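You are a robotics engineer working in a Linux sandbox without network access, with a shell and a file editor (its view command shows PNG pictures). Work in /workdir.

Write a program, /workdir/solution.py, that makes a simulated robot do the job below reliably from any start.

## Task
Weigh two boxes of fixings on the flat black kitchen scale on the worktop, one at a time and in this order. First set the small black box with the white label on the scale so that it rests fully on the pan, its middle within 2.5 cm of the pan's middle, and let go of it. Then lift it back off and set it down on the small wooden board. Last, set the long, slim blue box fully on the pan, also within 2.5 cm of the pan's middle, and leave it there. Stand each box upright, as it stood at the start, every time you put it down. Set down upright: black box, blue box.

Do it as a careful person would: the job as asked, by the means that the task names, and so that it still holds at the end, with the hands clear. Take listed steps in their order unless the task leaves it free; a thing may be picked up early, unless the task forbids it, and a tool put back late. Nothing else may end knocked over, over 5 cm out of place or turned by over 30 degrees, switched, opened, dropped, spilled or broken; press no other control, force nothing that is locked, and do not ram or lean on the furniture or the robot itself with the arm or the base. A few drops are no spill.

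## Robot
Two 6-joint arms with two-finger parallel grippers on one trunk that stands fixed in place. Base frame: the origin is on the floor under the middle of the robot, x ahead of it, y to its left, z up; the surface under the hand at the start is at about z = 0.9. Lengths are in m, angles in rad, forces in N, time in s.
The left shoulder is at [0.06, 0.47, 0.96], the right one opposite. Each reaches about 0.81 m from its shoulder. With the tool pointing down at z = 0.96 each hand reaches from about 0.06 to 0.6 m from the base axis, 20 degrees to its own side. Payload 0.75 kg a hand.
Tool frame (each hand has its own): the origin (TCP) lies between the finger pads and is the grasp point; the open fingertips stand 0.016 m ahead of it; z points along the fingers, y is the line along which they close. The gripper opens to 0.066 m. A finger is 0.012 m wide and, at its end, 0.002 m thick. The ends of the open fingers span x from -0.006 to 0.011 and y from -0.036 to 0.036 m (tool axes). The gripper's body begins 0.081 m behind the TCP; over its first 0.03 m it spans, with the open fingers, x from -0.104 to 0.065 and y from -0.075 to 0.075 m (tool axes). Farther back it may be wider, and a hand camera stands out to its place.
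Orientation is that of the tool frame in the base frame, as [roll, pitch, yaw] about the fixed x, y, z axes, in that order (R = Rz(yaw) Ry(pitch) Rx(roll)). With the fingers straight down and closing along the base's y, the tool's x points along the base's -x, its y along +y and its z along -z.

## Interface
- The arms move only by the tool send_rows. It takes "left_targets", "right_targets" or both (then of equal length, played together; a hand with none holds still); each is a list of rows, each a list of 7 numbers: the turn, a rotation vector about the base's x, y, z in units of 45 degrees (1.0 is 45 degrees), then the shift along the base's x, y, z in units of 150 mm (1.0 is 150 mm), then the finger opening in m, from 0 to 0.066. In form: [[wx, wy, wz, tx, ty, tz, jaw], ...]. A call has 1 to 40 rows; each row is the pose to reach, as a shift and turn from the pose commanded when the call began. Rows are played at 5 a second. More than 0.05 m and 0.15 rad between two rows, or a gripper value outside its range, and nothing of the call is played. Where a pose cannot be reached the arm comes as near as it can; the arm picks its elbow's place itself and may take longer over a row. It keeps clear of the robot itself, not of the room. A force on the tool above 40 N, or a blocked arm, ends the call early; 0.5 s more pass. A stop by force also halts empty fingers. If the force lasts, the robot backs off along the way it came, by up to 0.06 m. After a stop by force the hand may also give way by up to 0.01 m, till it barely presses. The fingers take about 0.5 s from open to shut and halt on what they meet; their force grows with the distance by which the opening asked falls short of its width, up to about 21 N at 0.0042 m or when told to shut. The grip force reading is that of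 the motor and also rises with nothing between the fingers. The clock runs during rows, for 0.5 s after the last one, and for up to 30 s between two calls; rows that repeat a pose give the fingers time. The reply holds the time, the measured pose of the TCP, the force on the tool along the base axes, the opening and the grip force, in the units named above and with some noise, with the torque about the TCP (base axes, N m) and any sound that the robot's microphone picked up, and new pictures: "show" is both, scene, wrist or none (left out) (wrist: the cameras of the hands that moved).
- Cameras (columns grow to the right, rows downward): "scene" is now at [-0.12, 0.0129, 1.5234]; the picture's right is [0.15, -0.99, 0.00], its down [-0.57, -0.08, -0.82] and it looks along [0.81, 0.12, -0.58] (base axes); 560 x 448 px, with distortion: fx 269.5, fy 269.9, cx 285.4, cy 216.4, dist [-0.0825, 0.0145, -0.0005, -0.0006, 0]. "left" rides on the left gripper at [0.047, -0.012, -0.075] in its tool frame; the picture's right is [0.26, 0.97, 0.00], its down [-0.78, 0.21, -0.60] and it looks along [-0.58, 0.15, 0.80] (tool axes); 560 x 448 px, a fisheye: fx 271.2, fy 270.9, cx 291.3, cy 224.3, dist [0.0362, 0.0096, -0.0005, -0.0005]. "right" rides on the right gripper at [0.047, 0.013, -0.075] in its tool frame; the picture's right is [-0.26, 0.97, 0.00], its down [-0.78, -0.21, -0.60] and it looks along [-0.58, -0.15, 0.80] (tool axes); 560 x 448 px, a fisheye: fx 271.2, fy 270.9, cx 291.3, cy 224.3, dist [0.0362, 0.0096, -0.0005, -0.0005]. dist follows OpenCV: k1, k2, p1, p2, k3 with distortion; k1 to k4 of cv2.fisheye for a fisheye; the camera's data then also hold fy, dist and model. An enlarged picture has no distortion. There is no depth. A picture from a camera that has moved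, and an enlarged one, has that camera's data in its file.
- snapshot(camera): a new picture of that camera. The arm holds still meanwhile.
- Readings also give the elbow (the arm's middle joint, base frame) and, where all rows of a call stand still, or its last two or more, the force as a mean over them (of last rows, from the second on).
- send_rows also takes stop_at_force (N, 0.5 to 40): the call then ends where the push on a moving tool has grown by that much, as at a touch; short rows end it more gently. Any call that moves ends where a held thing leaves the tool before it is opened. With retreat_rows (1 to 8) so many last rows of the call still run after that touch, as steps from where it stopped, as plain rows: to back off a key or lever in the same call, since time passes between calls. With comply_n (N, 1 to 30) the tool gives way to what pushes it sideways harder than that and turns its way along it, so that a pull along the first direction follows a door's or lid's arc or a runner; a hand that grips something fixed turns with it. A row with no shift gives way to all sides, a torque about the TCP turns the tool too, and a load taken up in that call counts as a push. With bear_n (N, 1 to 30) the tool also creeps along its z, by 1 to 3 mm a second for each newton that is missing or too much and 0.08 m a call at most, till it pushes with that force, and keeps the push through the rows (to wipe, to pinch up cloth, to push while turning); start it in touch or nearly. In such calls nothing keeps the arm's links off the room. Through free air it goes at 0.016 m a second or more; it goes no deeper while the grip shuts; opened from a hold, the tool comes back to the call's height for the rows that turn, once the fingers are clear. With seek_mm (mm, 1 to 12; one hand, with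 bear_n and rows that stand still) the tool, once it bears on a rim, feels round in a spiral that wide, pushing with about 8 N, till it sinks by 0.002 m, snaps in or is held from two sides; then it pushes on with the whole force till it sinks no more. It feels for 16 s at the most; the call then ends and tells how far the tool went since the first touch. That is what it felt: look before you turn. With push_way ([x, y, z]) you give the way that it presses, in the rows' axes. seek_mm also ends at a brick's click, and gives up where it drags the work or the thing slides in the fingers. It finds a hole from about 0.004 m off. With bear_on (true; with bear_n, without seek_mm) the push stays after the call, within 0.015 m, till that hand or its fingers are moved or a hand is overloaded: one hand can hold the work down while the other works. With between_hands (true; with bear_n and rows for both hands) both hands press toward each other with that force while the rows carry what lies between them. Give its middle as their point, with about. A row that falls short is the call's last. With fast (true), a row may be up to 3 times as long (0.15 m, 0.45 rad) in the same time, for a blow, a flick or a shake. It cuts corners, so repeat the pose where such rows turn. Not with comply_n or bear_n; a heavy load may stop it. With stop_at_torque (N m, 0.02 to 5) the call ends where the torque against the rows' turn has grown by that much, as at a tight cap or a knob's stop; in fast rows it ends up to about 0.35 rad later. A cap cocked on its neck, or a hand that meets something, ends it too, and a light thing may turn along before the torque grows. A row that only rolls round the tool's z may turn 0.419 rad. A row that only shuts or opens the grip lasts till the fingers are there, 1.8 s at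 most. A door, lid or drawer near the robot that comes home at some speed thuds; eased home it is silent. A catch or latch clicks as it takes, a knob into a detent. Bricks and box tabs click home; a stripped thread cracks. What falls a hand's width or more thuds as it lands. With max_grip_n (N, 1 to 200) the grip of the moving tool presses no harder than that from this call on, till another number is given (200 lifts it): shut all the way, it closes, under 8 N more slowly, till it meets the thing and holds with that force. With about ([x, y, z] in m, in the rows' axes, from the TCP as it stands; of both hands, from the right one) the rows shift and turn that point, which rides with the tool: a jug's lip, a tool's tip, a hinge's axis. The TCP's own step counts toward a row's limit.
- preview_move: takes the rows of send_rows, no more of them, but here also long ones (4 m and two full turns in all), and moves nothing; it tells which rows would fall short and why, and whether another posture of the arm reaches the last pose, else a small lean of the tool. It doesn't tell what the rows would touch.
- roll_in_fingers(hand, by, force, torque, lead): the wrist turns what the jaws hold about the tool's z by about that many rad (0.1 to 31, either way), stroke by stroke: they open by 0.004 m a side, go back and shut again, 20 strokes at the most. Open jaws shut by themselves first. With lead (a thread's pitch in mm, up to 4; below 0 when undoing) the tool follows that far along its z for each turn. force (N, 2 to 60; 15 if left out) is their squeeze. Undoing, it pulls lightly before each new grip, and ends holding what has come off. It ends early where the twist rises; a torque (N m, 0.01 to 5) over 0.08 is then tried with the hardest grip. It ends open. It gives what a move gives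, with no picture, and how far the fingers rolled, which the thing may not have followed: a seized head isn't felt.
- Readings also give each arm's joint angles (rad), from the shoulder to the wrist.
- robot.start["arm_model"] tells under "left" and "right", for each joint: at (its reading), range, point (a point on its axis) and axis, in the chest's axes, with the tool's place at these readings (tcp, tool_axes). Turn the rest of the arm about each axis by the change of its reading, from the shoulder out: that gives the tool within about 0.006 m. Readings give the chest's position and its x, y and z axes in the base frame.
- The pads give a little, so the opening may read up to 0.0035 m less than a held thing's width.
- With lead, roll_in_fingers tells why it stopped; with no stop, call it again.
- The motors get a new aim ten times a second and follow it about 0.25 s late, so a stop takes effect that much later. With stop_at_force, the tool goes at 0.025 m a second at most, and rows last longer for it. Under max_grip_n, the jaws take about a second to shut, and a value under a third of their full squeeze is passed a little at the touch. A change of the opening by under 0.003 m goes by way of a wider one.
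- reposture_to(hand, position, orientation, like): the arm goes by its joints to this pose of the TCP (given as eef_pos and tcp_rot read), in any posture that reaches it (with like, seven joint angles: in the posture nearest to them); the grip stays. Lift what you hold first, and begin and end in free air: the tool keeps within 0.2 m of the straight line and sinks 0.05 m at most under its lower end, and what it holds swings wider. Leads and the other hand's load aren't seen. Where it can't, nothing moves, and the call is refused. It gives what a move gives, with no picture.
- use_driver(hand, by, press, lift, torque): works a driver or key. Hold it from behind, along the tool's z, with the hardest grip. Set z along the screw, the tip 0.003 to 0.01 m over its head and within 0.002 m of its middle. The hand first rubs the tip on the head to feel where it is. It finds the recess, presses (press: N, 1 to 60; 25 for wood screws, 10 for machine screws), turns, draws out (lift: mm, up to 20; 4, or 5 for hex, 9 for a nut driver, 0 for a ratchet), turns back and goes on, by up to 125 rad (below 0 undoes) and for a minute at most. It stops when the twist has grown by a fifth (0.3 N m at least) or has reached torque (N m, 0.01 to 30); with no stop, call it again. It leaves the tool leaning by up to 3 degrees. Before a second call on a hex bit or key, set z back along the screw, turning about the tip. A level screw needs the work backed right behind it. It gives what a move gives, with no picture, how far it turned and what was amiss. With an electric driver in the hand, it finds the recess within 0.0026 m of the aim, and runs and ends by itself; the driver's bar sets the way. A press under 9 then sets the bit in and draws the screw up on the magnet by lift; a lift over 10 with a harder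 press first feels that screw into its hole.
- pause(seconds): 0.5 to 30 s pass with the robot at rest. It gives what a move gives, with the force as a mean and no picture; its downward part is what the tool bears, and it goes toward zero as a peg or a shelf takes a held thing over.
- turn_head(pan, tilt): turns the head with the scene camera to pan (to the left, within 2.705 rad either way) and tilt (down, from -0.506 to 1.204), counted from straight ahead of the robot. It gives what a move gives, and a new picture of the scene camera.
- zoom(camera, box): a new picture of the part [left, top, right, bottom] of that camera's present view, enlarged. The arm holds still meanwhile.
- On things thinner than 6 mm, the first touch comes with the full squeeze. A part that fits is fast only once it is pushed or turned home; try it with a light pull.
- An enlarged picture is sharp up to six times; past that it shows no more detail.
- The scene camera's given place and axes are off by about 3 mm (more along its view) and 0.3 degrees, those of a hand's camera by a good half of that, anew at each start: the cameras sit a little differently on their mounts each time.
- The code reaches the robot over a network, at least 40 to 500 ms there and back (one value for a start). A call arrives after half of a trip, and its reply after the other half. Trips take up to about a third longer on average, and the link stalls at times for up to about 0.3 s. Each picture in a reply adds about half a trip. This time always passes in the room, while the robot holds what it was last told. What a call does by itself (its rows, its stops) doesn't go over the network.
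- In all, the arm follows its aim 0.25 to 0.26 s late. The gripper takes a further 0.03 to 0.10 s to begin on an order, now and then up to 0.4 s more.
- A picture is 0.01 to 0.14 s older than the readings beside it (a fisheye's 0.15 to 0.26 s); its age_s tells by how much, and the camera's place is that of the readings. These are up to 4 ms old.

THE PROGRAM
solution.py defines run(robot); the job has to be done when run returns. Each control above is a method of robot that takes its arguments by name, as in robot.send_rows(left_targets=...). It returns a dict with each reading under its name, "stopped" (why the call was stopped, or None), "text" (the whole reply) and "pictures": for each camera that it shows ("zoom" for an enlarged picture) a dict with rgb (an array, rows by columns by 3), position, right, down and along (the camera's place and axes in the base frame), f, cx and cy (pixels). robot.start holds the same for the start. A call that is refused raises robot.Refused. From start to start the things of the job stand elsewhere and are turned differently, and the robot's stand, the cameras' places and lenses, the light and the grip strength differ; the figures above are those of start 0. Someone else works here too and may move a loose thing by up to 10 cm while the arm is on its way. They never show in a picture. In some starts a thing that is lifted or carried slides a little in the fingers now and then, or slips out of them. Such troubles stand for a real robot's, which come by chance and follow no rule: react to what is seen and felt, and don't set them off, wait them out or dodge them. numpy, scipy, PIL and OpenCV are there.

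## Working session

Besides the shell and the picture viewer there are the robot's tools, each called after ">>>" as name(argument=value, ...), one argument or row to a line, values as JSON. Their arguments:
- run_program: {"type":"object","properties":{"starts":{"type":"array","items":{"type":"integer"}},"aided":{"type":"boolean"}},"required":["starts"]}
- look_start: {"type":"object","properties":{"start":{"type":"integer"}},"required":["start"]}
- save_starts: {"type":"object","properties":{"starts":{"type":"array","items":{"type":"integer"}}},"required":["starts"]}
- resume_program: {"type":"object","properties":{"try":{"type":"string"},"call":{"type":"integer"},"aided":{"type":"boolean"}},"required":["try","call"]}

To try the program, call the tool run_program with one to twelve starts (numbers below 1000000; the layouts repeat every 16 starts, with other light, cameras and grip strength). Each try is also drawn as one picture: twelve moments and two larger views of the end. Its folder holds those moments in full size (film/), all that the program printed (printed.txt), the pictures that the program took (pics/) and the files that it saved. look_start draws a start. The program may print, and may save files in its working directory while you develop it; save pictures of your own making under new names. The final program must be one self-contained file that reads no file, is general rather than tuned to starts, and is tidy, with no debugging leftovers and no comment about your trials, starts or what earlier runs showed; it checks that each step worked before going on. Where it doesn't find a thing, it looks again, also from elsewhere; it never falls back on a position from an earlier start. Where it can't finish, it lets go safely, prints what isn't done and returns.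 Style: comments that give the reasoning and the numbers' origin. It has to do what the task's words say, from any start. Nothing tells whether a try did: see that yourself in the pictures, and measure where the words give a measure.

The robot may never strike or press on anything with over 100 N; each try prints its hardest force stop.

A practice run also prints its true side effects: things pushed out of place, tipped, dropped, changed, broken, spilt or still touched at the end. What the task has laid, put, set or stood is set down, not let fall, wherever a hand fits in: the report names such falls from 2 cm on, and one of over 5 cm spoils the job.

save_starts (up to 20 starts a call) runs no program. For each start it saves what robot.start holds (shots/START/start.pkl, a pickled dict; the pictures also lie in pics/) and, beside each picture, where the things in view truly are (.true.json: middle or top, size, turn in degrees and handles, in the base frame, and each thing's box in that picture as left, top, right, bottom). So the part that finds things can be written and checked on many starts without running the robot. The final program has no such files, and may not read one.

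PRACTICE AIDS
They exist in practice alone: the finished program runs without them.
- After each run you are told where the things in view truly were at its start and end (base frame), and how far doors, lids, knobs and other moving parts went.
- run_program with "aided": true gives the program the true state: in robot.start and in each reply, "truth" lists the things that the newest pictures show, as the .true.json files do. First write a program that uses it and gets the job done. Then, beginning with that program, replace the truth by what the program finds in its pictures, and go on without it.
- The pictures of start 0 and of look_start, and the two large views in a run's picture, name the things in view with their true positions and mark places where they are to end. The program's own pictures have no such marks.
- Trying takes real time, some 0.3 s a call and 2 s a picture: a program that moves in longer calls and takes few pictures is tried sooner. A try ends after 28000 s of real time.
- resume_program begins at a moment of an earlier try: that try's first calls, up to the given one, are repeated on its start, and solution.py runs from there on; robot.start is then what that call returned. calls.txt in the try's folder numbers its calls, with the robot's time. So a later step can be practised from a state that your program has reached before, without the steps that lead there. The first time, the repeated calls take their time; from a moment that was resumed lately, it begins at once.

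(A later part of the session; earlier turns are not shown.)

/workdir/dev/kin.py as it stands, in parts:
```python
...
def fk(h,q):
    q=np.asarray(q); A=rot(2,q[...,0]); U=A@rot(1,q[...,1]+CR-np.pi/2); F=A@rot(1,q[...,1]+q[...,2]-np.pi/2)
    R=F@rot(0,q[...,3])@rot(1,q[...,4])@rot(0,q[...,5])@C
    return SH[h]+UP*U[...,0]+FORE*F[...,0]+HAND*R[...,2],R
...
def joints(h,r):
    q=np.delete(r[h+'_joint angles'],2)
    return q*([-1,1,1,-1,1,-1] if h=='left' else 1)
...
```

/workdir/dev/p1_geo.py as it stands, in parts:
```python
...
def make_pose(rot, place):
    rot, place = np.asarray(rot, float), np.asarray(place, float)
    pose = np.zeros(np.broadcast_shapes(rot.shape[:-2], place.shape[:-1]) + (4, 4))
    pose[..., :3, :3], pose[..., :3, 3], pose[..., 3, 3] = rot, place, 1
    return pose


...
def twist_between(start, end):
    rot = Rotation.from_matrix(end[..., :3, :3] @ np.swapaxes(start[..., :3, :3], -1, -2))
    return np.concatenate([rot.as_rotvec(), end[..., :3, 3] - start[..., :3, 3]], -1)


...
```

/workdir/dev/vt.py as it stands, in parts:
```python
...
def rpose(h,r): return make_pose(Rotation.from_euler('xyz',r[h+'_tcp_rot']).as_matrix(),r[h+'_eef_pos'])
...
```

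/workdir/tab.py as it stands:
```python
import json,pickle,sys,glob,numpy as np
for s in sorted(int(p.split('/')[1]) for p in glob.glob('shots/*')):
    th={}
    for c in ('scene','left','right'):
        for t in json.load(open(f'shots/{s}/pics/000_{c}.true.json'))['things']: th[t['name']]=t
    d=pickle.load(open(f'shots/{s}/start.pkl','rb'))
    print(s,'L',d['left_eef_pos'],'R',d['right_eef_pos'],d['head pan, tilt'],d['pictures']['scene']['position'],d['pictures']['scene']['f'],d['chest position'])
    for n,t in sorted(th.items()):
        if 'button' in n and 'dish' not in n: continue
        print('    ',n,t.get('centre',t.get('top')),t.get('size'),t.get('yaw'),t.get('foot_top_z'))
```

```bash
cd /workdir; cat solution.py; cat dev/t6.py; cat dev/t7.py; cd dev; python3 tab.py
```

```text
import numpy as np, pickle
from scipy.spatial.transform import Rotation as Rot
UP,FORE,HAND,CR=0.3059,0.300,0.1997,0.1974
C=np.array([[0,0,1.],[0,1,0],[-1,0,0]])
SH={'left':np.array([.06,.47,.96]),'right':np.array([.06,-.47,.96])}
def rot(ax,a):
    a=np.asarray(a,float); c,s=np.cos(a),np.sin(a); R=np.zeros(a.shape+(3,3)); i,j=(ax+1)%3,(ax+2)%3
    R[...,ax,ax]=1;R[...,i,i]=c;R[...,j,j]=c;R[...,i,j]=-s;R[...,j,i]=s; return R
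def fk(h,q):
    q=np.asarray(q); A=rot(2,q[...,0]); U=A@rot(1,q[...,1]+CR-np.pi/2); F=A@rot(1,q[...,1]+q[...,2]-np.pi/2)
    R=F@rot(0,q[...,3])@rot(1,q[...,4])@rot(0,q[...,5])@C
    return SH[h]+UP*U[...,0]+FORE*F[...,0]+HAND*R[...,2],R
def ik(h,p,R):
    w=p-HAND*R[...,2]-SH[h]; q1=np.arctan2(w[...,1],w[...,0]); r=np.hypot(w[...,0],w[...,1]); D=np.hypot(r,w[...,2]); e=np.arctan2(w[...,2],r)
    a=np.arccos((UP**2+D*D-FORE**2)/(2*UP*D)); b=np.arccos((FORE**2+D*D-UP**2)/(2*FORE*D))
    q2=np.pi/2-e-a-CR; q3=a+b+CR
    M=np.swapaxes(rot(2,q1)@rot(1,b-e),-1,-2)@R@C.T
    return np.stack([q1,q2,q3,np.arctan2(M[...,1,0],-M[...,2,0]),np.arccos(M[...,0,0]),np.arctan2(M[...,0,1],M[...,0,2])],-1)
def joints(h,r):
    q=np.delete(r[h+'_joint angles'],2)
    return q*([-1,1,1,-1,1,-1] if h=='left' else 1)
def pose(h,r): return np.array(r[h+'_eef_pos']),Rot.from_euler('xyz',r[h+'_tcp_rot']).as_matrix()
def aim(az,pitch): return rot(2,az)@rot(1,np.pi/2-pitch)@C
def run(robot):
    s=robot.start
    log=[]
    rows={}; cmd={}
    for h,sg in (('left',1),('right',-1)):
        p=np.array(s[h+'_eef_pos']); sh=np.array([.06,.47*sg,0])
        d=(sh-p); d[2]=0; d/=np.linalg.norm(d)
        a=d*.06+[0,0,.04]
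        b=np.array([.27,.43*sg,1.17])-p
        pts=[a*k/3 for k in (1,2,3)]+[a+(b-a)*k/12 for k in range(1,13)]
        rows[h+'_targets']=[[0,0,0,*(q/.15),.066] for q in pts]
        cmd[h]=(p+b,pose(h,s)[1])
    r=robot.send_rows(**rows)
    def go(h,q1,tag,jaw=.066,hold=1):
        p0,R0=cmd[h]; q0=ik(h,p0,R0)
        n=int(max(abs(q1-q0)*[1,1,1,.7,.8,.7])/.06)+1
        P,RR=fk(h,np.vstack([np.linspace(q0,q1,n+1)[1:]]+[q1]*hold))
        rows=[[*(Rot.from_matrix(b@R0.T).as_rotvec()/(np.pi/4)),*((a-p0)/.15),jaw] for a,b in zip(P,RR)]
        r=robot.send_rows(**{h+'_targets':rows}); cmd[h]=(P[-1],RR[-1])
        log.append((tag,h,q1.copy(),ik(h,*pose(h,r)),r['time'],r[h+'_ft_force']))
    for h,p,R in (('right',[.45,-.15,1.05],aim(.2,.6)),('left',[.45,.3,1.17],aim(-.9,.9))):
        q=ik(h,np.array(p),R); go(h,q,-1)
        for k in range(3): go(h,q,-1)
        for d in [1]*8+[0]*2+[-1]*14+[0]*2+[1]*14+[0]*2:
            q=q+d*.004*np.array([1,-1,1,1,1,1]); go(h,q,0)
        P,R=fk(h,q)
        for d in [1]*10+[-1]*14:
            P=P+[0,0,d*.003]; go(h,ik(h,P,R),1)
        go(h,ik(h,np.array([.27,.43*np.sign(p[1]),1.17]),aim(0,0)),-1)
    pickle.dump(log,open('log.pkl','wb'))
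from vt import *
import kin
ims=[];data=[]
for s in range(8):
    log=pickle.load(open(f'../runs/005_start{s}/log.pkl','rb')); P=tposes(s)
    for h in('right','left'):
        ms=[]
        rs=[r for k,r in log if k in(h,'start','park')]
        for r in rs:
            mount=np.linalg.inv(rpose(h,r))@camera_pose(r['pictures'][h])
            v=View(r['pictures'][h],mount); f=Fit(v,{FINGERS:np.eye(4)},{FINGERS:np.zeros((6,6))},spread(.15,.15,.0015,.0015)); ms.append(f.twist)
        if s<1: ims.append(show(v,f.poses))
        ms=np.array(ms); print(s,h,'mount',np.median(ms,0)*U,ms.std(0)*U,round(f.share(FINGERS),2))
        m0=np.linalg.inv(rpose(h,rs[0]))@camera_pose(rs[0]['pictures'][h]); mount=twisted(m0,np.median(ms,0))
        for r in rs:
            t0=time.time(); T=camera_pose(r['pictures'][h])@np.linalg.inv(m0); v=View(r['pictures'][h],T@mount); cover_fingers(v,T)
            f=Fit(v,P,{t:spread(0,.3,.0004,0) for t in THINGS},spread(3,3,.007,.007),T)
            sd=np.sqrt(np.diag(f.cov))*U; sh=sum(f.found.values())/max(1,sum(f.seen.values()))
            data.append(dict(s=s,h=h,q=kin.joints(h,r),T=T,tw=f.twist,cov=f.cov,share=sh,found=sum(f.found.values()),cmd=r.get('cmd')))
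            if s in(2,5): print('   ',f.twist*U,'tool',np.r_[f.twist[:3]@T[:3,:3],f.twist[3:]@T[:3,:3]]*U,'sd',sd[:3].max().round(1),sd[3:].max().round(1),round(sh,2),round(sum(f.found.values())),round(time.time()-t0,2))
            if s==5 and h=='right': ims.append(show(v,f.poses))
pickle.dump(data,open('err.pkl','wb'))
sheet(ims[:2]+ims[4:11])
from vt import *
import kin
from scipy.optimize import minimize
data=pickle.load(open('err.pkl','rb'))
def frames(h,q):
    A=turn(2,q[0]); Uu=A@turn(1,q[1]+kin.CR-np.pi/2); F=A@turn(1,q[1]+q[2]-np.pi/2); F4=F@turn(0,q[3]); F5=F4@turn(1,q[4]); R=F5@turn(0,q[5])@kin.C
    S=kin.SH[h];E=S+kin.UP*Uu[:,0];W=E+kin.FORE*F[:,0];P=W+kin.HAND*R[:,2]
    ax=[UP,A[:,1],A[:,1],F[:,0],F4[:,1],F5[:,0]];o=[S,S,E,W,W,W]
    J=np.array([np.r_[a,np.cross(a,P-p)] for a,p in zip(ax,o)]).T
    masses=[(.8,(S+E)/2,2),(.7,(E+W)/2,3),(.65,W+.1*R[:,2],6)]
    tau=np.array([sum(np.cross(c-p,-UP*9.8*m)@a for m,c,n in masses if k<n) for k,(a,p) in enumerate(zip(ax,o))])
    Z=np.zeros((3,3))
    G={f'j{k+1}':J[:,k:k+1] for k in range(6)}
    G.update({'toolT':np.vstack([Z,R]),'toolR':np.vstack([R,Z]),'baseT':np.vstack([Z,np.eye(3)]),'baseR':np.array([np.r_[a,np.cross(a,P-S)] for a in np.eye(3)]).T})
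    G['sag23']=(J*tau)[:,1:3]/3;G['sag45']=(J*tau)[:,3:5];G['gain']=J*(q-[0,0,1.3,0,1.5,0]);G['lash']=(J*np.tanh(tau/.02))[:,3:5]
    G['rotonly']=np.vstack([J[:3],0*J[3:]])
    return G
groups={}
for d in data:
    if d['share']>.7 and d['found']>500: groups.setdefault((d['s'],d['h']),[]).append(d)
names=list(frames('left',np.zeros(6)))
pre=[]
for (s,h),ds in groups.items():
    Gs=[frames(h,d['q']) for d in ds]; B={n:np.vstack([g[n] for g in Gs]) for n in names}
    pre.append((B,{n:b@b.T for n,b in B.items()},np.concatenate([d['tw'] for d in ds]),block_diag(*[d['cov'] for d in ds])))
def K(x,p):
    B,KK,y,C=p; sg=np.exp(x); N=C*sg[-3]**2+np.diag(np.tile([sg[-2]**2]*3+[sg[-1]**2]*3,len(y)//6))
    return sum(sg[i]**2*KK[n] for i,n in enumerate(names)),N
def nll(x):
    t=0
    for p in pre:
        A,N=K(x,p); t+=p[2]@np.linalg.solve(A+N,p[2])+np.linalg.slogdet(A+N)[1]
    return t
r=minimize(nll,np.log([.01]*len(names)+[1,.003,.001]),method='L-BFGS-B')
print(r.fun,{n:round(v,4) for n,v in zip(names+['cov','nr','nt'],np.exp(r.x).tolist())})
for key,p in zip(groups,pre):
    A,N=K(r.x,p); al=np.linalg.solve(A+N,p[2]); res=(N@al).reshape(-1,6)*U
    co={n:np.exp(r.x[i])**2*p[0][n].T@al for i,n in enumerate(names)}
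    print(key,len(res),np.sqrt((res**2).mean(0)),np.concatenate([co[f'j{k}'] for k in range(1,7)])/DEG,co['toolT']*1e3,co['toolR']/DEG,co['sag23']/DEG,co['sag45']/DEG,co['lash']/DEG)
python3.13: can't open file '/workdir/dev/tab.py': [Errno 2] No such file or directory
```

```bash
cd /workdir; python3 tab.py; ls runs; ls runs/005_start0 | head -20; cat runs/005_start0/calls.txt | head; cat shots/3/pics/000_scene.true.json | head -60
```

```text
0 L [0.2828, 0.0675, 1.1339] R [0.3085, -0.1735, 1.1341] [0.147, 0.616] [-0.12    0.0129  1.5234] 269.5 [-0.0, -0.0, 0.9601]
     brad box [0.358, 0.021, 0.942] [0.055, 0.09, 0.085] -90.0 [0.9, 0.985]
     dishwasher start button [0.293, -0.258, 0.78] None None None
     kitchen scale [0.48, -0.23, 0.909] [0.17, 0.22, 0.018] -90.0 [0.9, 0.918]
     kitchen scale pan [0.498, -0.23, 0.918] [0.146, 0.14] -90.0 None
     shim box [0.403, 0.157, 1.01] [0.045, 0.04, 0.22] 154.0 [0.9, 1.12]
     veneered panel [0.615, -0.01, 0.909] [0.2, 0.13, 0.018] -10.0 [0.9, 0.918]
1 L [0.3105, 0.1721, 1.1338] R [0.2835, -0.0631, 1.1341] [-0.059, 0.84] [-0.1284 -0.0046  1.5047] 263.0 [-0.0001, 0.0001, 0.9601]
     brad box [0.346, 0.084, 0.942] [0.055, 0.09, 0.085] -90.0 [0.9, 0.985]
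     dishwasher start button [0.293, -0.108, 0.78] None None None
     kitchen scale [0.473, -0.08, 0.909] [0.17, 0.22, 0.018] -90.0 [0.9, 0.918]
     kitchen scale pan [0.491, -0.08, 0.918] [0.146, 0.14] -90.0 None
     shim box [0.369, 0.22, 1.01] [0.045, 0.04, 0.22] 115.0 [0.9, 1.12]
     veneered panel [0.587, 0.219, 0.909] [0.2, 0.13, 0.018] -179.0 [0.9, 0.918]
2 L [0.2632, 0.1231, 1.1342] R [0.279, -0.081, 1.134] [-0.058, 0.784] [-0.1257 -0.0046  1.5091] 259.4 [-0.0, 0.0, 0.96]
     brad box [0.406, 0.009, 0.942] [0.055, 0.09, 0.085] -90.0 [0.9, 0.985]
     dishwasher start button [0.343, -0.208, 0.78] None None None
     kitchen scale [0.48, -0.127, 0.909] [0.17, 0.22, 0.018] -90.0 [0.9, 0.918]
     kitchen scale pan [0.498, -0.127, 0.918] [0.146, 0.14] -90.0 None
     shim box [0.383, 0.24, 1.01] [0.045, 0.04, 0.22] -134.0 [0.9, 1.12]
     veneered panel [0.603, 0.141, 0.909] [0.2, 0.13, 0.018] 42.0 [0.9, 0.918]
3 L [0.2658, 0.1176, 1.134] R [0.2756, -0.0907, 1.1341] [0.033, 0.719] [-0.1228  0.0028  1.5146] 277.5 [-0.0001, 0.0002, 0.9601]
     brad box [0.427, 0.024, 0.942] [0.055, 0.09, 0.085] -90.0 [0.9, 0.985]
     dishwasher start button [0.343, -0.058, 0.78] None None None
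     kitchen scale [0.48, -0.14, 0.909] [0.17, 0.22, 0.018] -90.0 [0.9, 0.918]
     kitchen scale pan [0.498, -0.14, 0.918] [0.146, 0.14] -90.0 None
     shim box [0.358, 0.117, 1.01] [0.045, 0.04, 0.22] 49.0 [0.9, 1.12]
     veneered panel [0.704, 0.141, 0.909] [0.2, 0.13, 0.018] 152.0 [0.9, 0.918]
4 L [0.3004, 0.4701, 1.1579] R [0.3101, -0.2814, 1.1352] [-0.115, 0.782] [-0.126  -0.0094  1.5094] 319.9 [-0.0001, 0.0, 0.9599]
     brad box [0.347, -0.162, 0.942] [0.055, 0.09, 0.085] -90.0 [0.9, 0.985]
     dishwasher start button [0.293, -0.258, 0.78] None None None
     kitchen scale [0.43, -0.307, 0.909] [0.17, 0.22, 0.018] -90.0 [0.9, 0.918]
     kitchen scale pan [0.448, -0.307, 0.918] [0.146, 0.14] -90.0 None
     shim box [0.365, -0.054, 1.01] [0.045, 0.04, 0.22] -92.0 [0.9, 1.12]
     veneered panel [0.635, -0.186, 0.909] [0.2, 0.13, 0.018] -101.0 [0.9, 0.918]
5 L [0.2593, 0.1308, 1.134] R [0.2674, -0.1125, 1.134] [0.279, 0.621] [-0.1226  0.0243  1.5229] 283.2 [-0.0001, -0.0001, 0.9599]
     brad box [0.4, 0.072, 0.942] [0.055, 0.09, 0.085] -90.0 [0.9, 0.985]
     dishwasher start button [0.293, -0.108, 0.78] None None None
     kitchen scale [0.471, -0.08, 0.909] [0.17, 0.22, 0.018] -90.0 [0.9, 0.918]
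     kitchen scale pan [0.489, -0.08, 0.918] [0.146, 0.14] -90.0 None
     shim box [0.374, 0.18, 1.01] [0.045, 0.04, 0.22] 28.0 [0.9, 1.12]
     veneered panel [0.704, 0.128, 0.909] [0.2, 0.13, 0.018] -80.0 [0.9, 0.918]
6 L [0.2584, 0.1325, 1.1345] R [0.2719, -0.1007, 1.1342] [0.236, 0.668] [-0.1232  0.02    1.5189] 316.0 [0.0001, 0.0001, 0.96]
     brad box [0.482, 0.033, 0.942] [0.055, 0.09, 0.085] -90.0 [0.9, 0.985]
     dishwasher start button [0.393, -0.258, 0.78] None None None
     kitchen scale [0.53, -0.133, 0.909] [0.17, 0.22, 0.018] -90.0 [0.9, 0.918]
     kitchen scale pan [0.548, -0.133, 0.918] [0.146, 0.14] -90.0 None
     shim box [0.47, 0.167, 1.01] [0.045, 0.04, 0.22] 174.0 [0.9, 1.12]
     veneered panel [0.641, 0.187, 0.909] [0.2, 0.13, 0.018] 72.0 [0.9, 0.918]
7 L [0.2569, 0.1346, 1.1355] R [0.2759, -0.092, 1.1338] [-0.033, 0.934] [-0.1334 -0.0024  1.4975] 306.6 [-0.0001, -0.0001, 0.96]
     brad box [0.304, 0.013, 0.942] [0.055, 0.09, 0.085] -90.0 [0.9, 0.985]
     dishwasher start button [0.293, -0.108, 0.78] None None None
     kitchen scale [0.43, -0.172, 0.909] [0.17, 0.22, 0.018] -90.0 [0.9, 0.918]
     kitchen scale pan [0.448, -0.172, 0.918] [0.146, 0.14] -90.0 None
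     shim box [0.342, 0.211, 1.01] [0.045, 0.04, 0.22] 135.0 [0.9, 1.12]
     veneered panel [0.544, 0.089, 0.909] [0.2, 0.13, 0.018] 8.0 [0.9, 0.918]
8 L [0.2708, 0.1052, 1.1346] R [0.2711, -0.1031, 1.134] [0.262, 0.579] [-0.121   0.0231  1.5268] 287.0 [0.0002, 0.0, 0.9599]
     brad box [0.409, 0.031, 0.942] [0.055, 0.09, 0.085] -90.0 [0.9, 0.985]
     dishwasher start button [0.343, -0.158, 0.78] None None None
     kitchen scale [0.43, -0.13, 0.909] [0.17, 0.22, 0.018] -90.0 [0.9, 0.918]
     kitchen scale pan [0.448, -0.13, 0.918] [0.146, 0.14] -90.0 None
     shim box [0.406, 0.232, 1.01] [0.045, 0.04, 0.22] -140.0 [0.9, 1.12]
     veneered panel [0.668, 0.079, 0.909] [0.2, 0.13, 0.018] 121.0 [0.9, 0.918]
9 L [0.2736, 0.098, 1.1339] R [0.2933, -0.1984, 1.1355] [-0.051, 0.808] [-0.1268 -0.0041  1.5073] 293.7 [-0.0001, 0.0, 0.96]
     brad box [0.336, -0.015, 0.942] [0.055, 0.09, 0.085] -90.0 [0.9, 0.985]
     dishwasher start button [0.293, -0.108, 0.78] None None None
     kitchen scale [0.43, -0.246, 0.909] [0.17, 0.22, 0.018] -90.0 [0.9, 0.918]
     kitchen scale pan [0.448, -0.246, 0.918] [0.146, 0.14] -90.0 None
     shim box [0.381, 0.165, 1.01] [0.045, 0.04, 0.22] -81.0 [0.9, 1.12]
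     veneered panel [0.614, 0.018, 0.909] [0.2, 0.13, 0.018] -127.0 [0.9, 0.918]
10 L [0.2658, 0.1168, 1.1339] R [0.2706, -0.1044, 1.134] [0.164, 0.81] [-0.1279  0.0132  1.507 ] 323.7 [0.0, 0.0, 0.9602]
     brad box [0.375, -0.006, 0.942] [0.055, 0.09, 0.085] -90.0 [0.9, 0.985]
     dishwasher start button [0.293, -0.208, 0.78] None None None
     kitchen scale [0.43, -0.145, 0.909] [0.17, 0.22, 0.018] -90.0 [0.9, 0.918]
     kitchen scale pan [0.448, -0.145, 0.918] [0.146, 0.14] -90.0 None
     shim box [0.365, 0.212, 1.01] [0.045, 0.04, 0.22] 121.0 [0.9, 1.12]
     veneered panel [0.53, 0.177, 0.909] [0.2, 0.13, 0.018] 162.0 [0.9, 0.918]
11 L [0.3053, 0.1801, 1.1341] R [0.2755, -0.092, 1.1339] [0.021, 0.684] [-0.1214  0.0019  1.5175] 334.8 [0.0001, -0.0002, 0.9599]
     brad box [0.374, 0.077, 0.942] [0.055, 0.09, 0.085] -90.0 [0.9, 0.985]
     dishwasher start button [0.293, -0.208, 0.78] None None None
     kitchen scale [0.43, -0.071, 0.909] [0.17, 0.22, 0.018] -90.0 [0.9, 0.918]
     kitchen scale pan [0.448, -0.071, 0.918] [0.146, 0.14] -90.0 None
     screw clamp [0.599, 0.288, 1.471] [0.022, 0.082, 0.196] -90.0 [1.372, 1.57]
     shim box [0.379, 0.181, 1.01] [0.045, 0.04, 0.22] 9.0 [0.9, 1.12]
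     veneered panel [0.658, 0.235, 0.909] [0.2, 0.13, 0.018] -77.0 [0.9, 0.918]
12 L [0.2814, 0.0713, 1.134] R [0.2582, -0.1315, 1.1346] [-0.03, 0.806] [-0.1266 -0.0024  1.5074] 258.0 [0.0, 0.0001, 0.9598]
     brad box [0.307, -0.083, 0.942] [0.055, 0.09, 0.085] -90.0 [0.9, 0.985]
     dishwasher start button [0.293, -0.208, 0.78] None None None
     kitchen scale [0.43, -0.225, 0.909] [0.17, 0.22, 0.018] -90.0 [0.9, 0.918]
     kitchen scale pan [0.448, -0.225, 0.918] [0.146, 0.14] -90.0 None
     shim box [0.332, 0.143, 1.01] [0.045, 0.04, 0.22] -144.0 [0.9, 1.12]
     veneered panel [0.649, 0.076, 0.909] [0.2, 0.13, 0.018] -107.0 [0.9, 0.918]
13 L [0.2614, 0.1269, 1.1603] R [0.2736, -0.0961, 1.1333] [-0.127, 0.829] [-0.1284 -0.0101  1.5056] 254.3 [-0.0001, -0.0001, 0.9601]
     brad box [0.404, 0.066, 0.942] [0.055, 0.09, 0.085] -90.0 [0.9, 0.985]
     dishwasher start button [0.343, -0.208, 0.78] None None None
     kitchen scale [0.48, -0.062, 0.909] [0.17, 0.22, 0.018] -90.0 [0.9, 0.918]
     kitchen scale pan [0.498, -0.062, 0.918] [0.146, 0.14] -90.0 None
     shim box [0.413, 0.209, 1.01] [0.045, 0.04, 0.22] 79.0 [0.9, 1.12]
     veneered panel [0.697, 0.147, 0.909] [0.2, 0.13, 0.018] -164.0 [0.9, 0.918]
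14 L [0.277, 0.0874, 1.1331] R [0.2984, -0.1912, 1.1348] [-0.068, 0.817] [-0.1273 -0.0055  1.5066] 253.0 [-0.0001, -0.0, 0.96]
     brad box [0.434, -0.063, 0.942] [0.055, 0.09, 0.085] -90.0 [0.9, 0.985]
     dishwasher start button [0.343, -0.258, 0.78] None None None
     kitchen scale [0.53, -0.23, 0.909] [0.17, 0.22, 0.018] -90.0 [0.9, 0.918]
     kitchen scale pan [0.548, -0.23, 0.918] [0.146, 0.14] -90.0 None
     shim box [0.422, 0.035, 1.01] [0.045, 0.04, 0.22] -175.0 [0.9, 1.12]
     veneered panel [0.676, 0.107, 0.909] [0.2, 0.13, 0.018] 66.0 [0.9, 0.918]
15 L [0.274, 0.0957, 1.1342] R [0.2658, -0.1159, 1.1346] [-0.147, 0.663] [-0.1216 -0.0126  1.5192] 308.7 [-0.0001, 0.0, 0.9601]
     brad box [0.354, -0.006, 0.942] [0.055, 0.09, 0.085] -90.0 [0.9, 0.985]
     dishwasher start button [0.343, -0.208, 0.78] None None None
     kitchen scale [0.48, -0.213, 0.909] [0.17, 0.22, 0.018] -90.0 [0.9, 0.918]
     kitchen scale pan [0.498, -0.213, 0.918] [0.146, 0.14] -90.0 None
     shim box [0.374, 0.191, 1.01] [0.045, 0.04, 0.22] -4.0 [0.9, 1.12]
     veneered panel [0.623, 0.009, 0.909] [0.2, 0.13, 0.018] -92.0 [0.9, 0.918]
002_start3
003_start3
004_start0
005_start0
005_start1
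005_start2
005_start3
005_start4
005_start5
005_start6
005_start7
006_start0
006_start9
calls.txt
film
film.png
log.pkl
pics
printed.txt
solution.py
1 3.5 s send_rows
2 4.8 s turn_head
3 4.8 s zoom
4 4.9 s zoom
5 5.0 s zoom
6 5.1 s zoom
7 8.5 s send_rows
8 11.9 s send_rows
9 14.7 s send_rows
10 18.7 s send_rows
{"time_s": 0.0, "things": [{"name": "brad box", "centre": [0.427, 0.024, 0.942], "size": [0.055, 0.09, 0.085], "yaw": -90.0, "tilt": 0, "foot_top_z": [0.9, 0.985], "box": [272, 218, 294, 262]}, {"name": "kitchen scale pan", "top": [0.498, -0.14, 0.918], "size": [0.146, 0.14], "yaw": -90.0}, {"name": "veneered panel", "centre": [0.704, 0.141, 0.909], "size": [0.2, 0.13, 0.018], "yaw": 152.0, "tilt": 0, "foot_top_z": [0.9, 0.918], "box": [243, 173, 284, 213]}, {"name": "shim box", "centre": [0.358, 0.117, 1.01], "size": [0.045, 0.04, 0.22], "yaw": 49.0, "tilt": 0, "foot_top_z": [0.9, 1.12], "box": [230, 202, 259, 276]}, {"name": "kitchen scale tare button", "centre": [0.394, -0.195, 0.919], "handles": [[0.394, -0.195, 0.921]], "moves": "slides", "axis": [0.0, 0.0, -1.0], "now": -0.0, "shut_open": [0.0, 0.002], "box": [357, 253, 363, 258]}, {"name": "kitchen scale", "centre": [0.48, -0.14, 0.909], "size": [0.17, 0.22, 0.018], "yaw": -90.0, "tilt": 0, "foot_top_z": [0.9, 0.918], "box": [309, 211, 371, 264]}, {"name": "dishwasher start button", "centre": [0.343, -0.058, 0.78], "handles": [[0.338, -0.058, 0.78]], "moves": "slides", "axis": [1.0, 0.0, 0.0], "now": -0.0, "shut_open": [0.0, 0.004], "box": [307, 294, 312, 301]}]}
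```

View /workdir/pics/s.png

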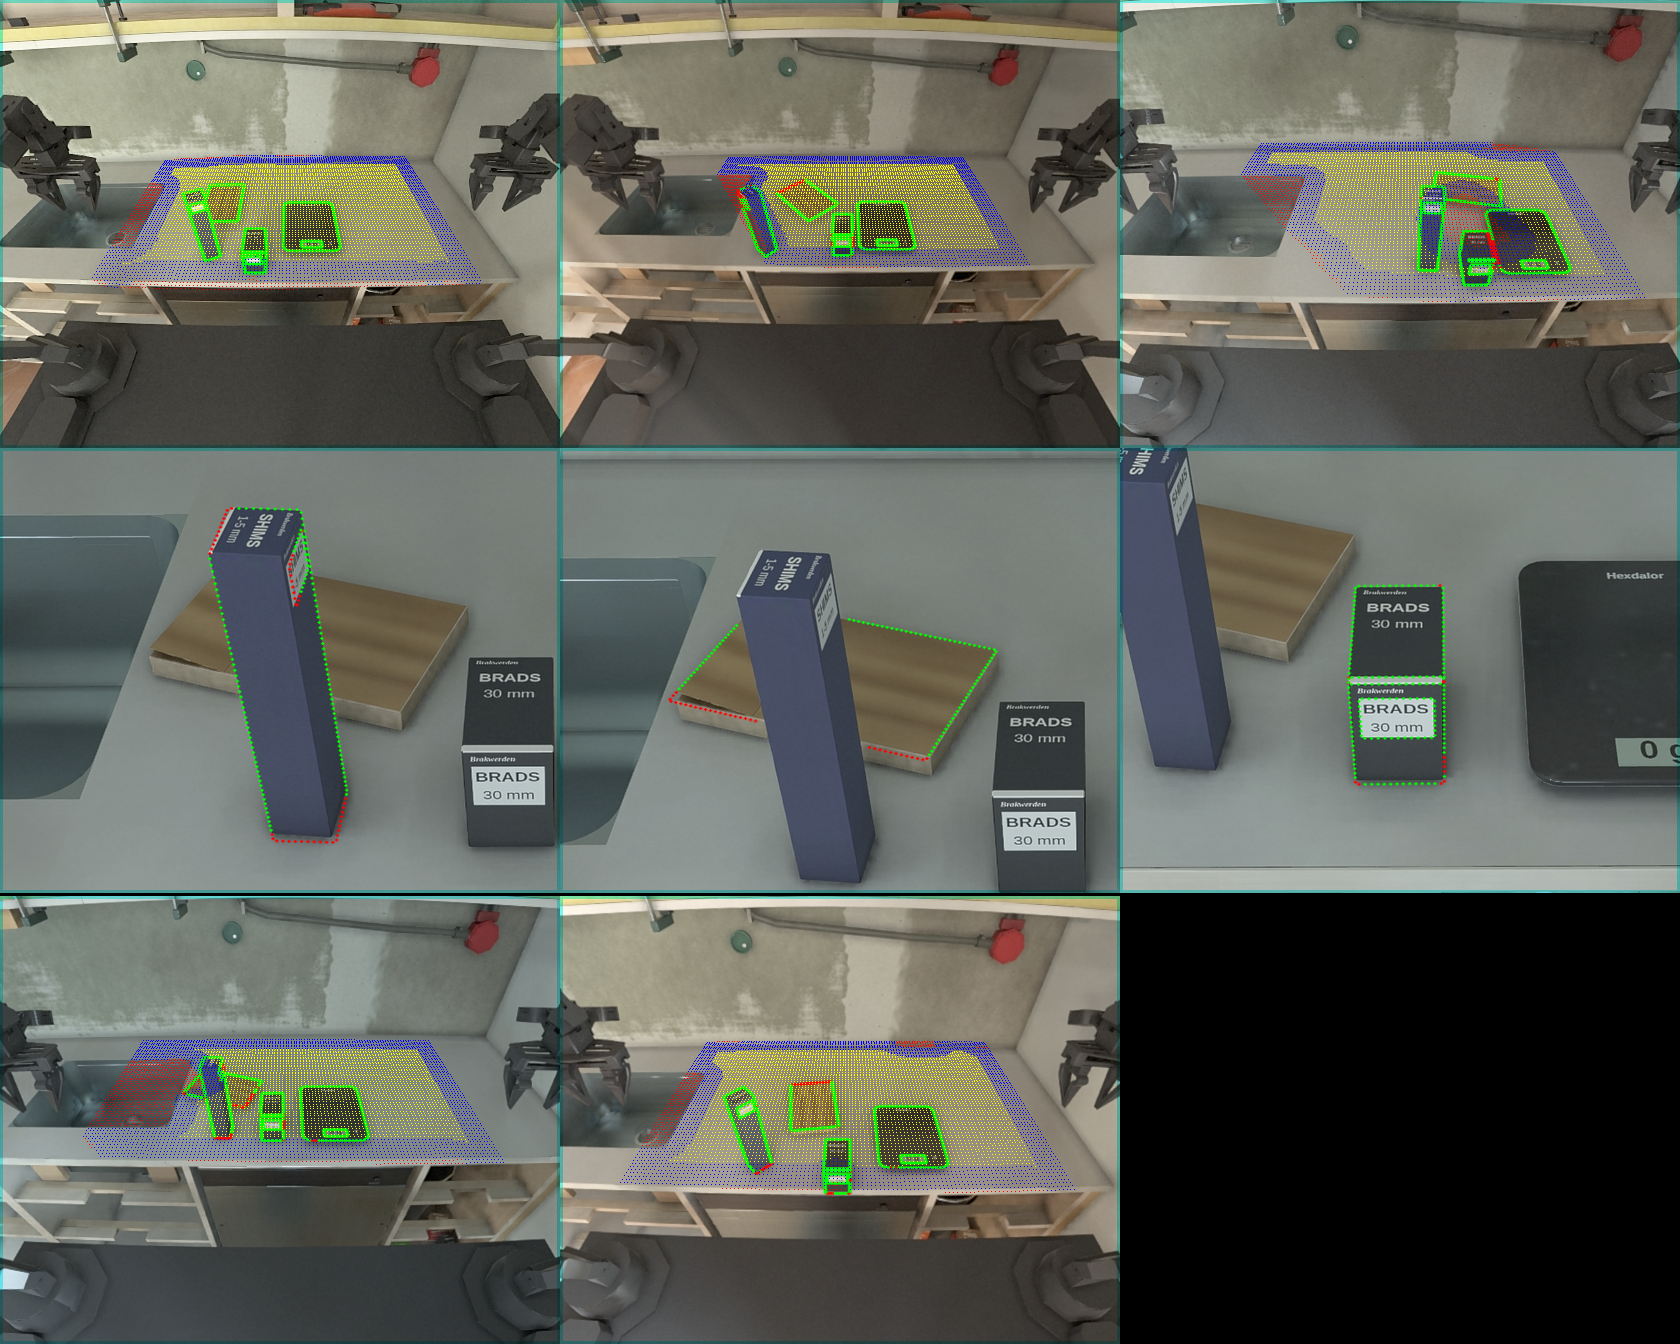

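```bash
cd /workdir/dev; cat > t10.py <<'E'
from vt import *
import kin
log=pickle.load(open('../runs/005_start6/log.pkl','rb')); d=dict(log)
np.set_printoptions(precision=5)
for k,c in (('wide','scene'),('shim box','zoom')):
    print({a:b for a,b in d[k]['pictures'][c].items() if a!='rgb'})
print(d['right']['right_joint angles'],d['right']['right_eef_pos'],d['right']['right_tcp_rot'],d['right']['right_width'])
print(d['right']['text'])
e=[]
for k,r in log:
    if k in('left','right'):
        p,R=kin.fk(k,kin.joints(k,r)); e.append(twist_between(make_pose(R,p),rpose(k,r))*U)
np.set_printoptions(precision=2)
print(np.mean(e,0),np.std(e,0))
print(d['wide'].keys())
E
python3 t10.py; cat ../runs/005_start6/printed.txt | tail -20
```

```text
{'position': array([-0.1241,  0.    ,  1.512 ]), 'right': array([ 0.0006, -1.    ,  0.    ]), 'down': array([-0.6817, -0.0004, -0.7316]), 'along': array([ 0.7316,  0.0005, -0.6817]), 'f': 316.0, 'cx': 285.4, 'cy': 216.4, 'fy': 316.6, 'dist': array([-0.0825,  0.0145, -0.0005, -0.0006,  0.    ]), 'model': 'radial', 'age_s': 0.017}
{'position': array([-0.1241,  0.    ,  1.512 ]), 'right': array([ 0.0005, -1.    ,  0.    ]), 'down': array([-0.6817, -0.0004, -0.7316]), 'along': array([ 0.7316,  0.0004, -0.6817]), 'f': 1295.6, 'cx': 565.1, 'cy': 288.8, 'age_s': 0.017}
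[0.803, -0.127, 0.0, 1.325, 0.009, 1.934, 0.801] [0.2689, -0.2515, 1.1747] [3.129, 0.002, -3.136] 0.0659
time: 43.5
left_eef_pos: [0.2696, 0.4318, 1.1737]
left_tcp_rot: [-3.14, -0.007, -3.14]
left_ft_force: [2.9, -0.4, 0.2]
left_mean force: [2.56, -0.96, 0.49]
left_torque: [0.01, -0.06, 0.05]
left_width: 0.0659
left_grip_force: 0.0
left_joint angles: [0.176, -0.403, 0.0, 1.583, 0.003, 1.969, 0.18]
left_elbow: [-0.0019, 0.4811, 1.2589]
right_eef_pos: [0.2689, -0.2515, 1.1747]
right_tcp_rot: [3.129, 0.002, -3.136]
right_ft_force: [-8.1, -8.6, -13.0]
right_mean force: [-7.81, -8.44, -12.85]
right_torque: [0.32, -0.23, 0.08]
right_width: 0.0659
right_grip_force: 0.1
right_joint angles: [0.803, -0.127, 0.0, 1.325, 0.009, 1.934, 0.801]
right_elbow: [0.0751, -0.4549, 1.2649]
right joints allow a turn about the tool's z of: [2.094, -3.84]
chest position: [0.0001, 0.0001, 0.96]
chest axes: [[1.0, 0.0, 0.0], [0.0, 1.0, 0.0], [0.0, 0.0, 1.0]]
head pan, tilt: [0.0, 0.75]
[ 0.01 -0.04  0.03 -0.24  0.03  0.13] [0.05 0.04 0.06 0.28 0.35 0.35]
dict_keys(['stopped', 'text', 'time', 'left_eef_pos', 'left_tcp_rot', 'left_ft_force', 'left_torque', 'left_width', 'left_grip_force', 'left_joint angles', 'left_elbow', 'right_eef_pos', 'right_tcp_rot', 'right_ft_force', 'right_torque', 'right_width', 'right_grip_force', 'right_joint angles', 'right_elbow', 'chest position', 'chest axes', 'head pan, tilt', 'truth', 'pictures'])
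```

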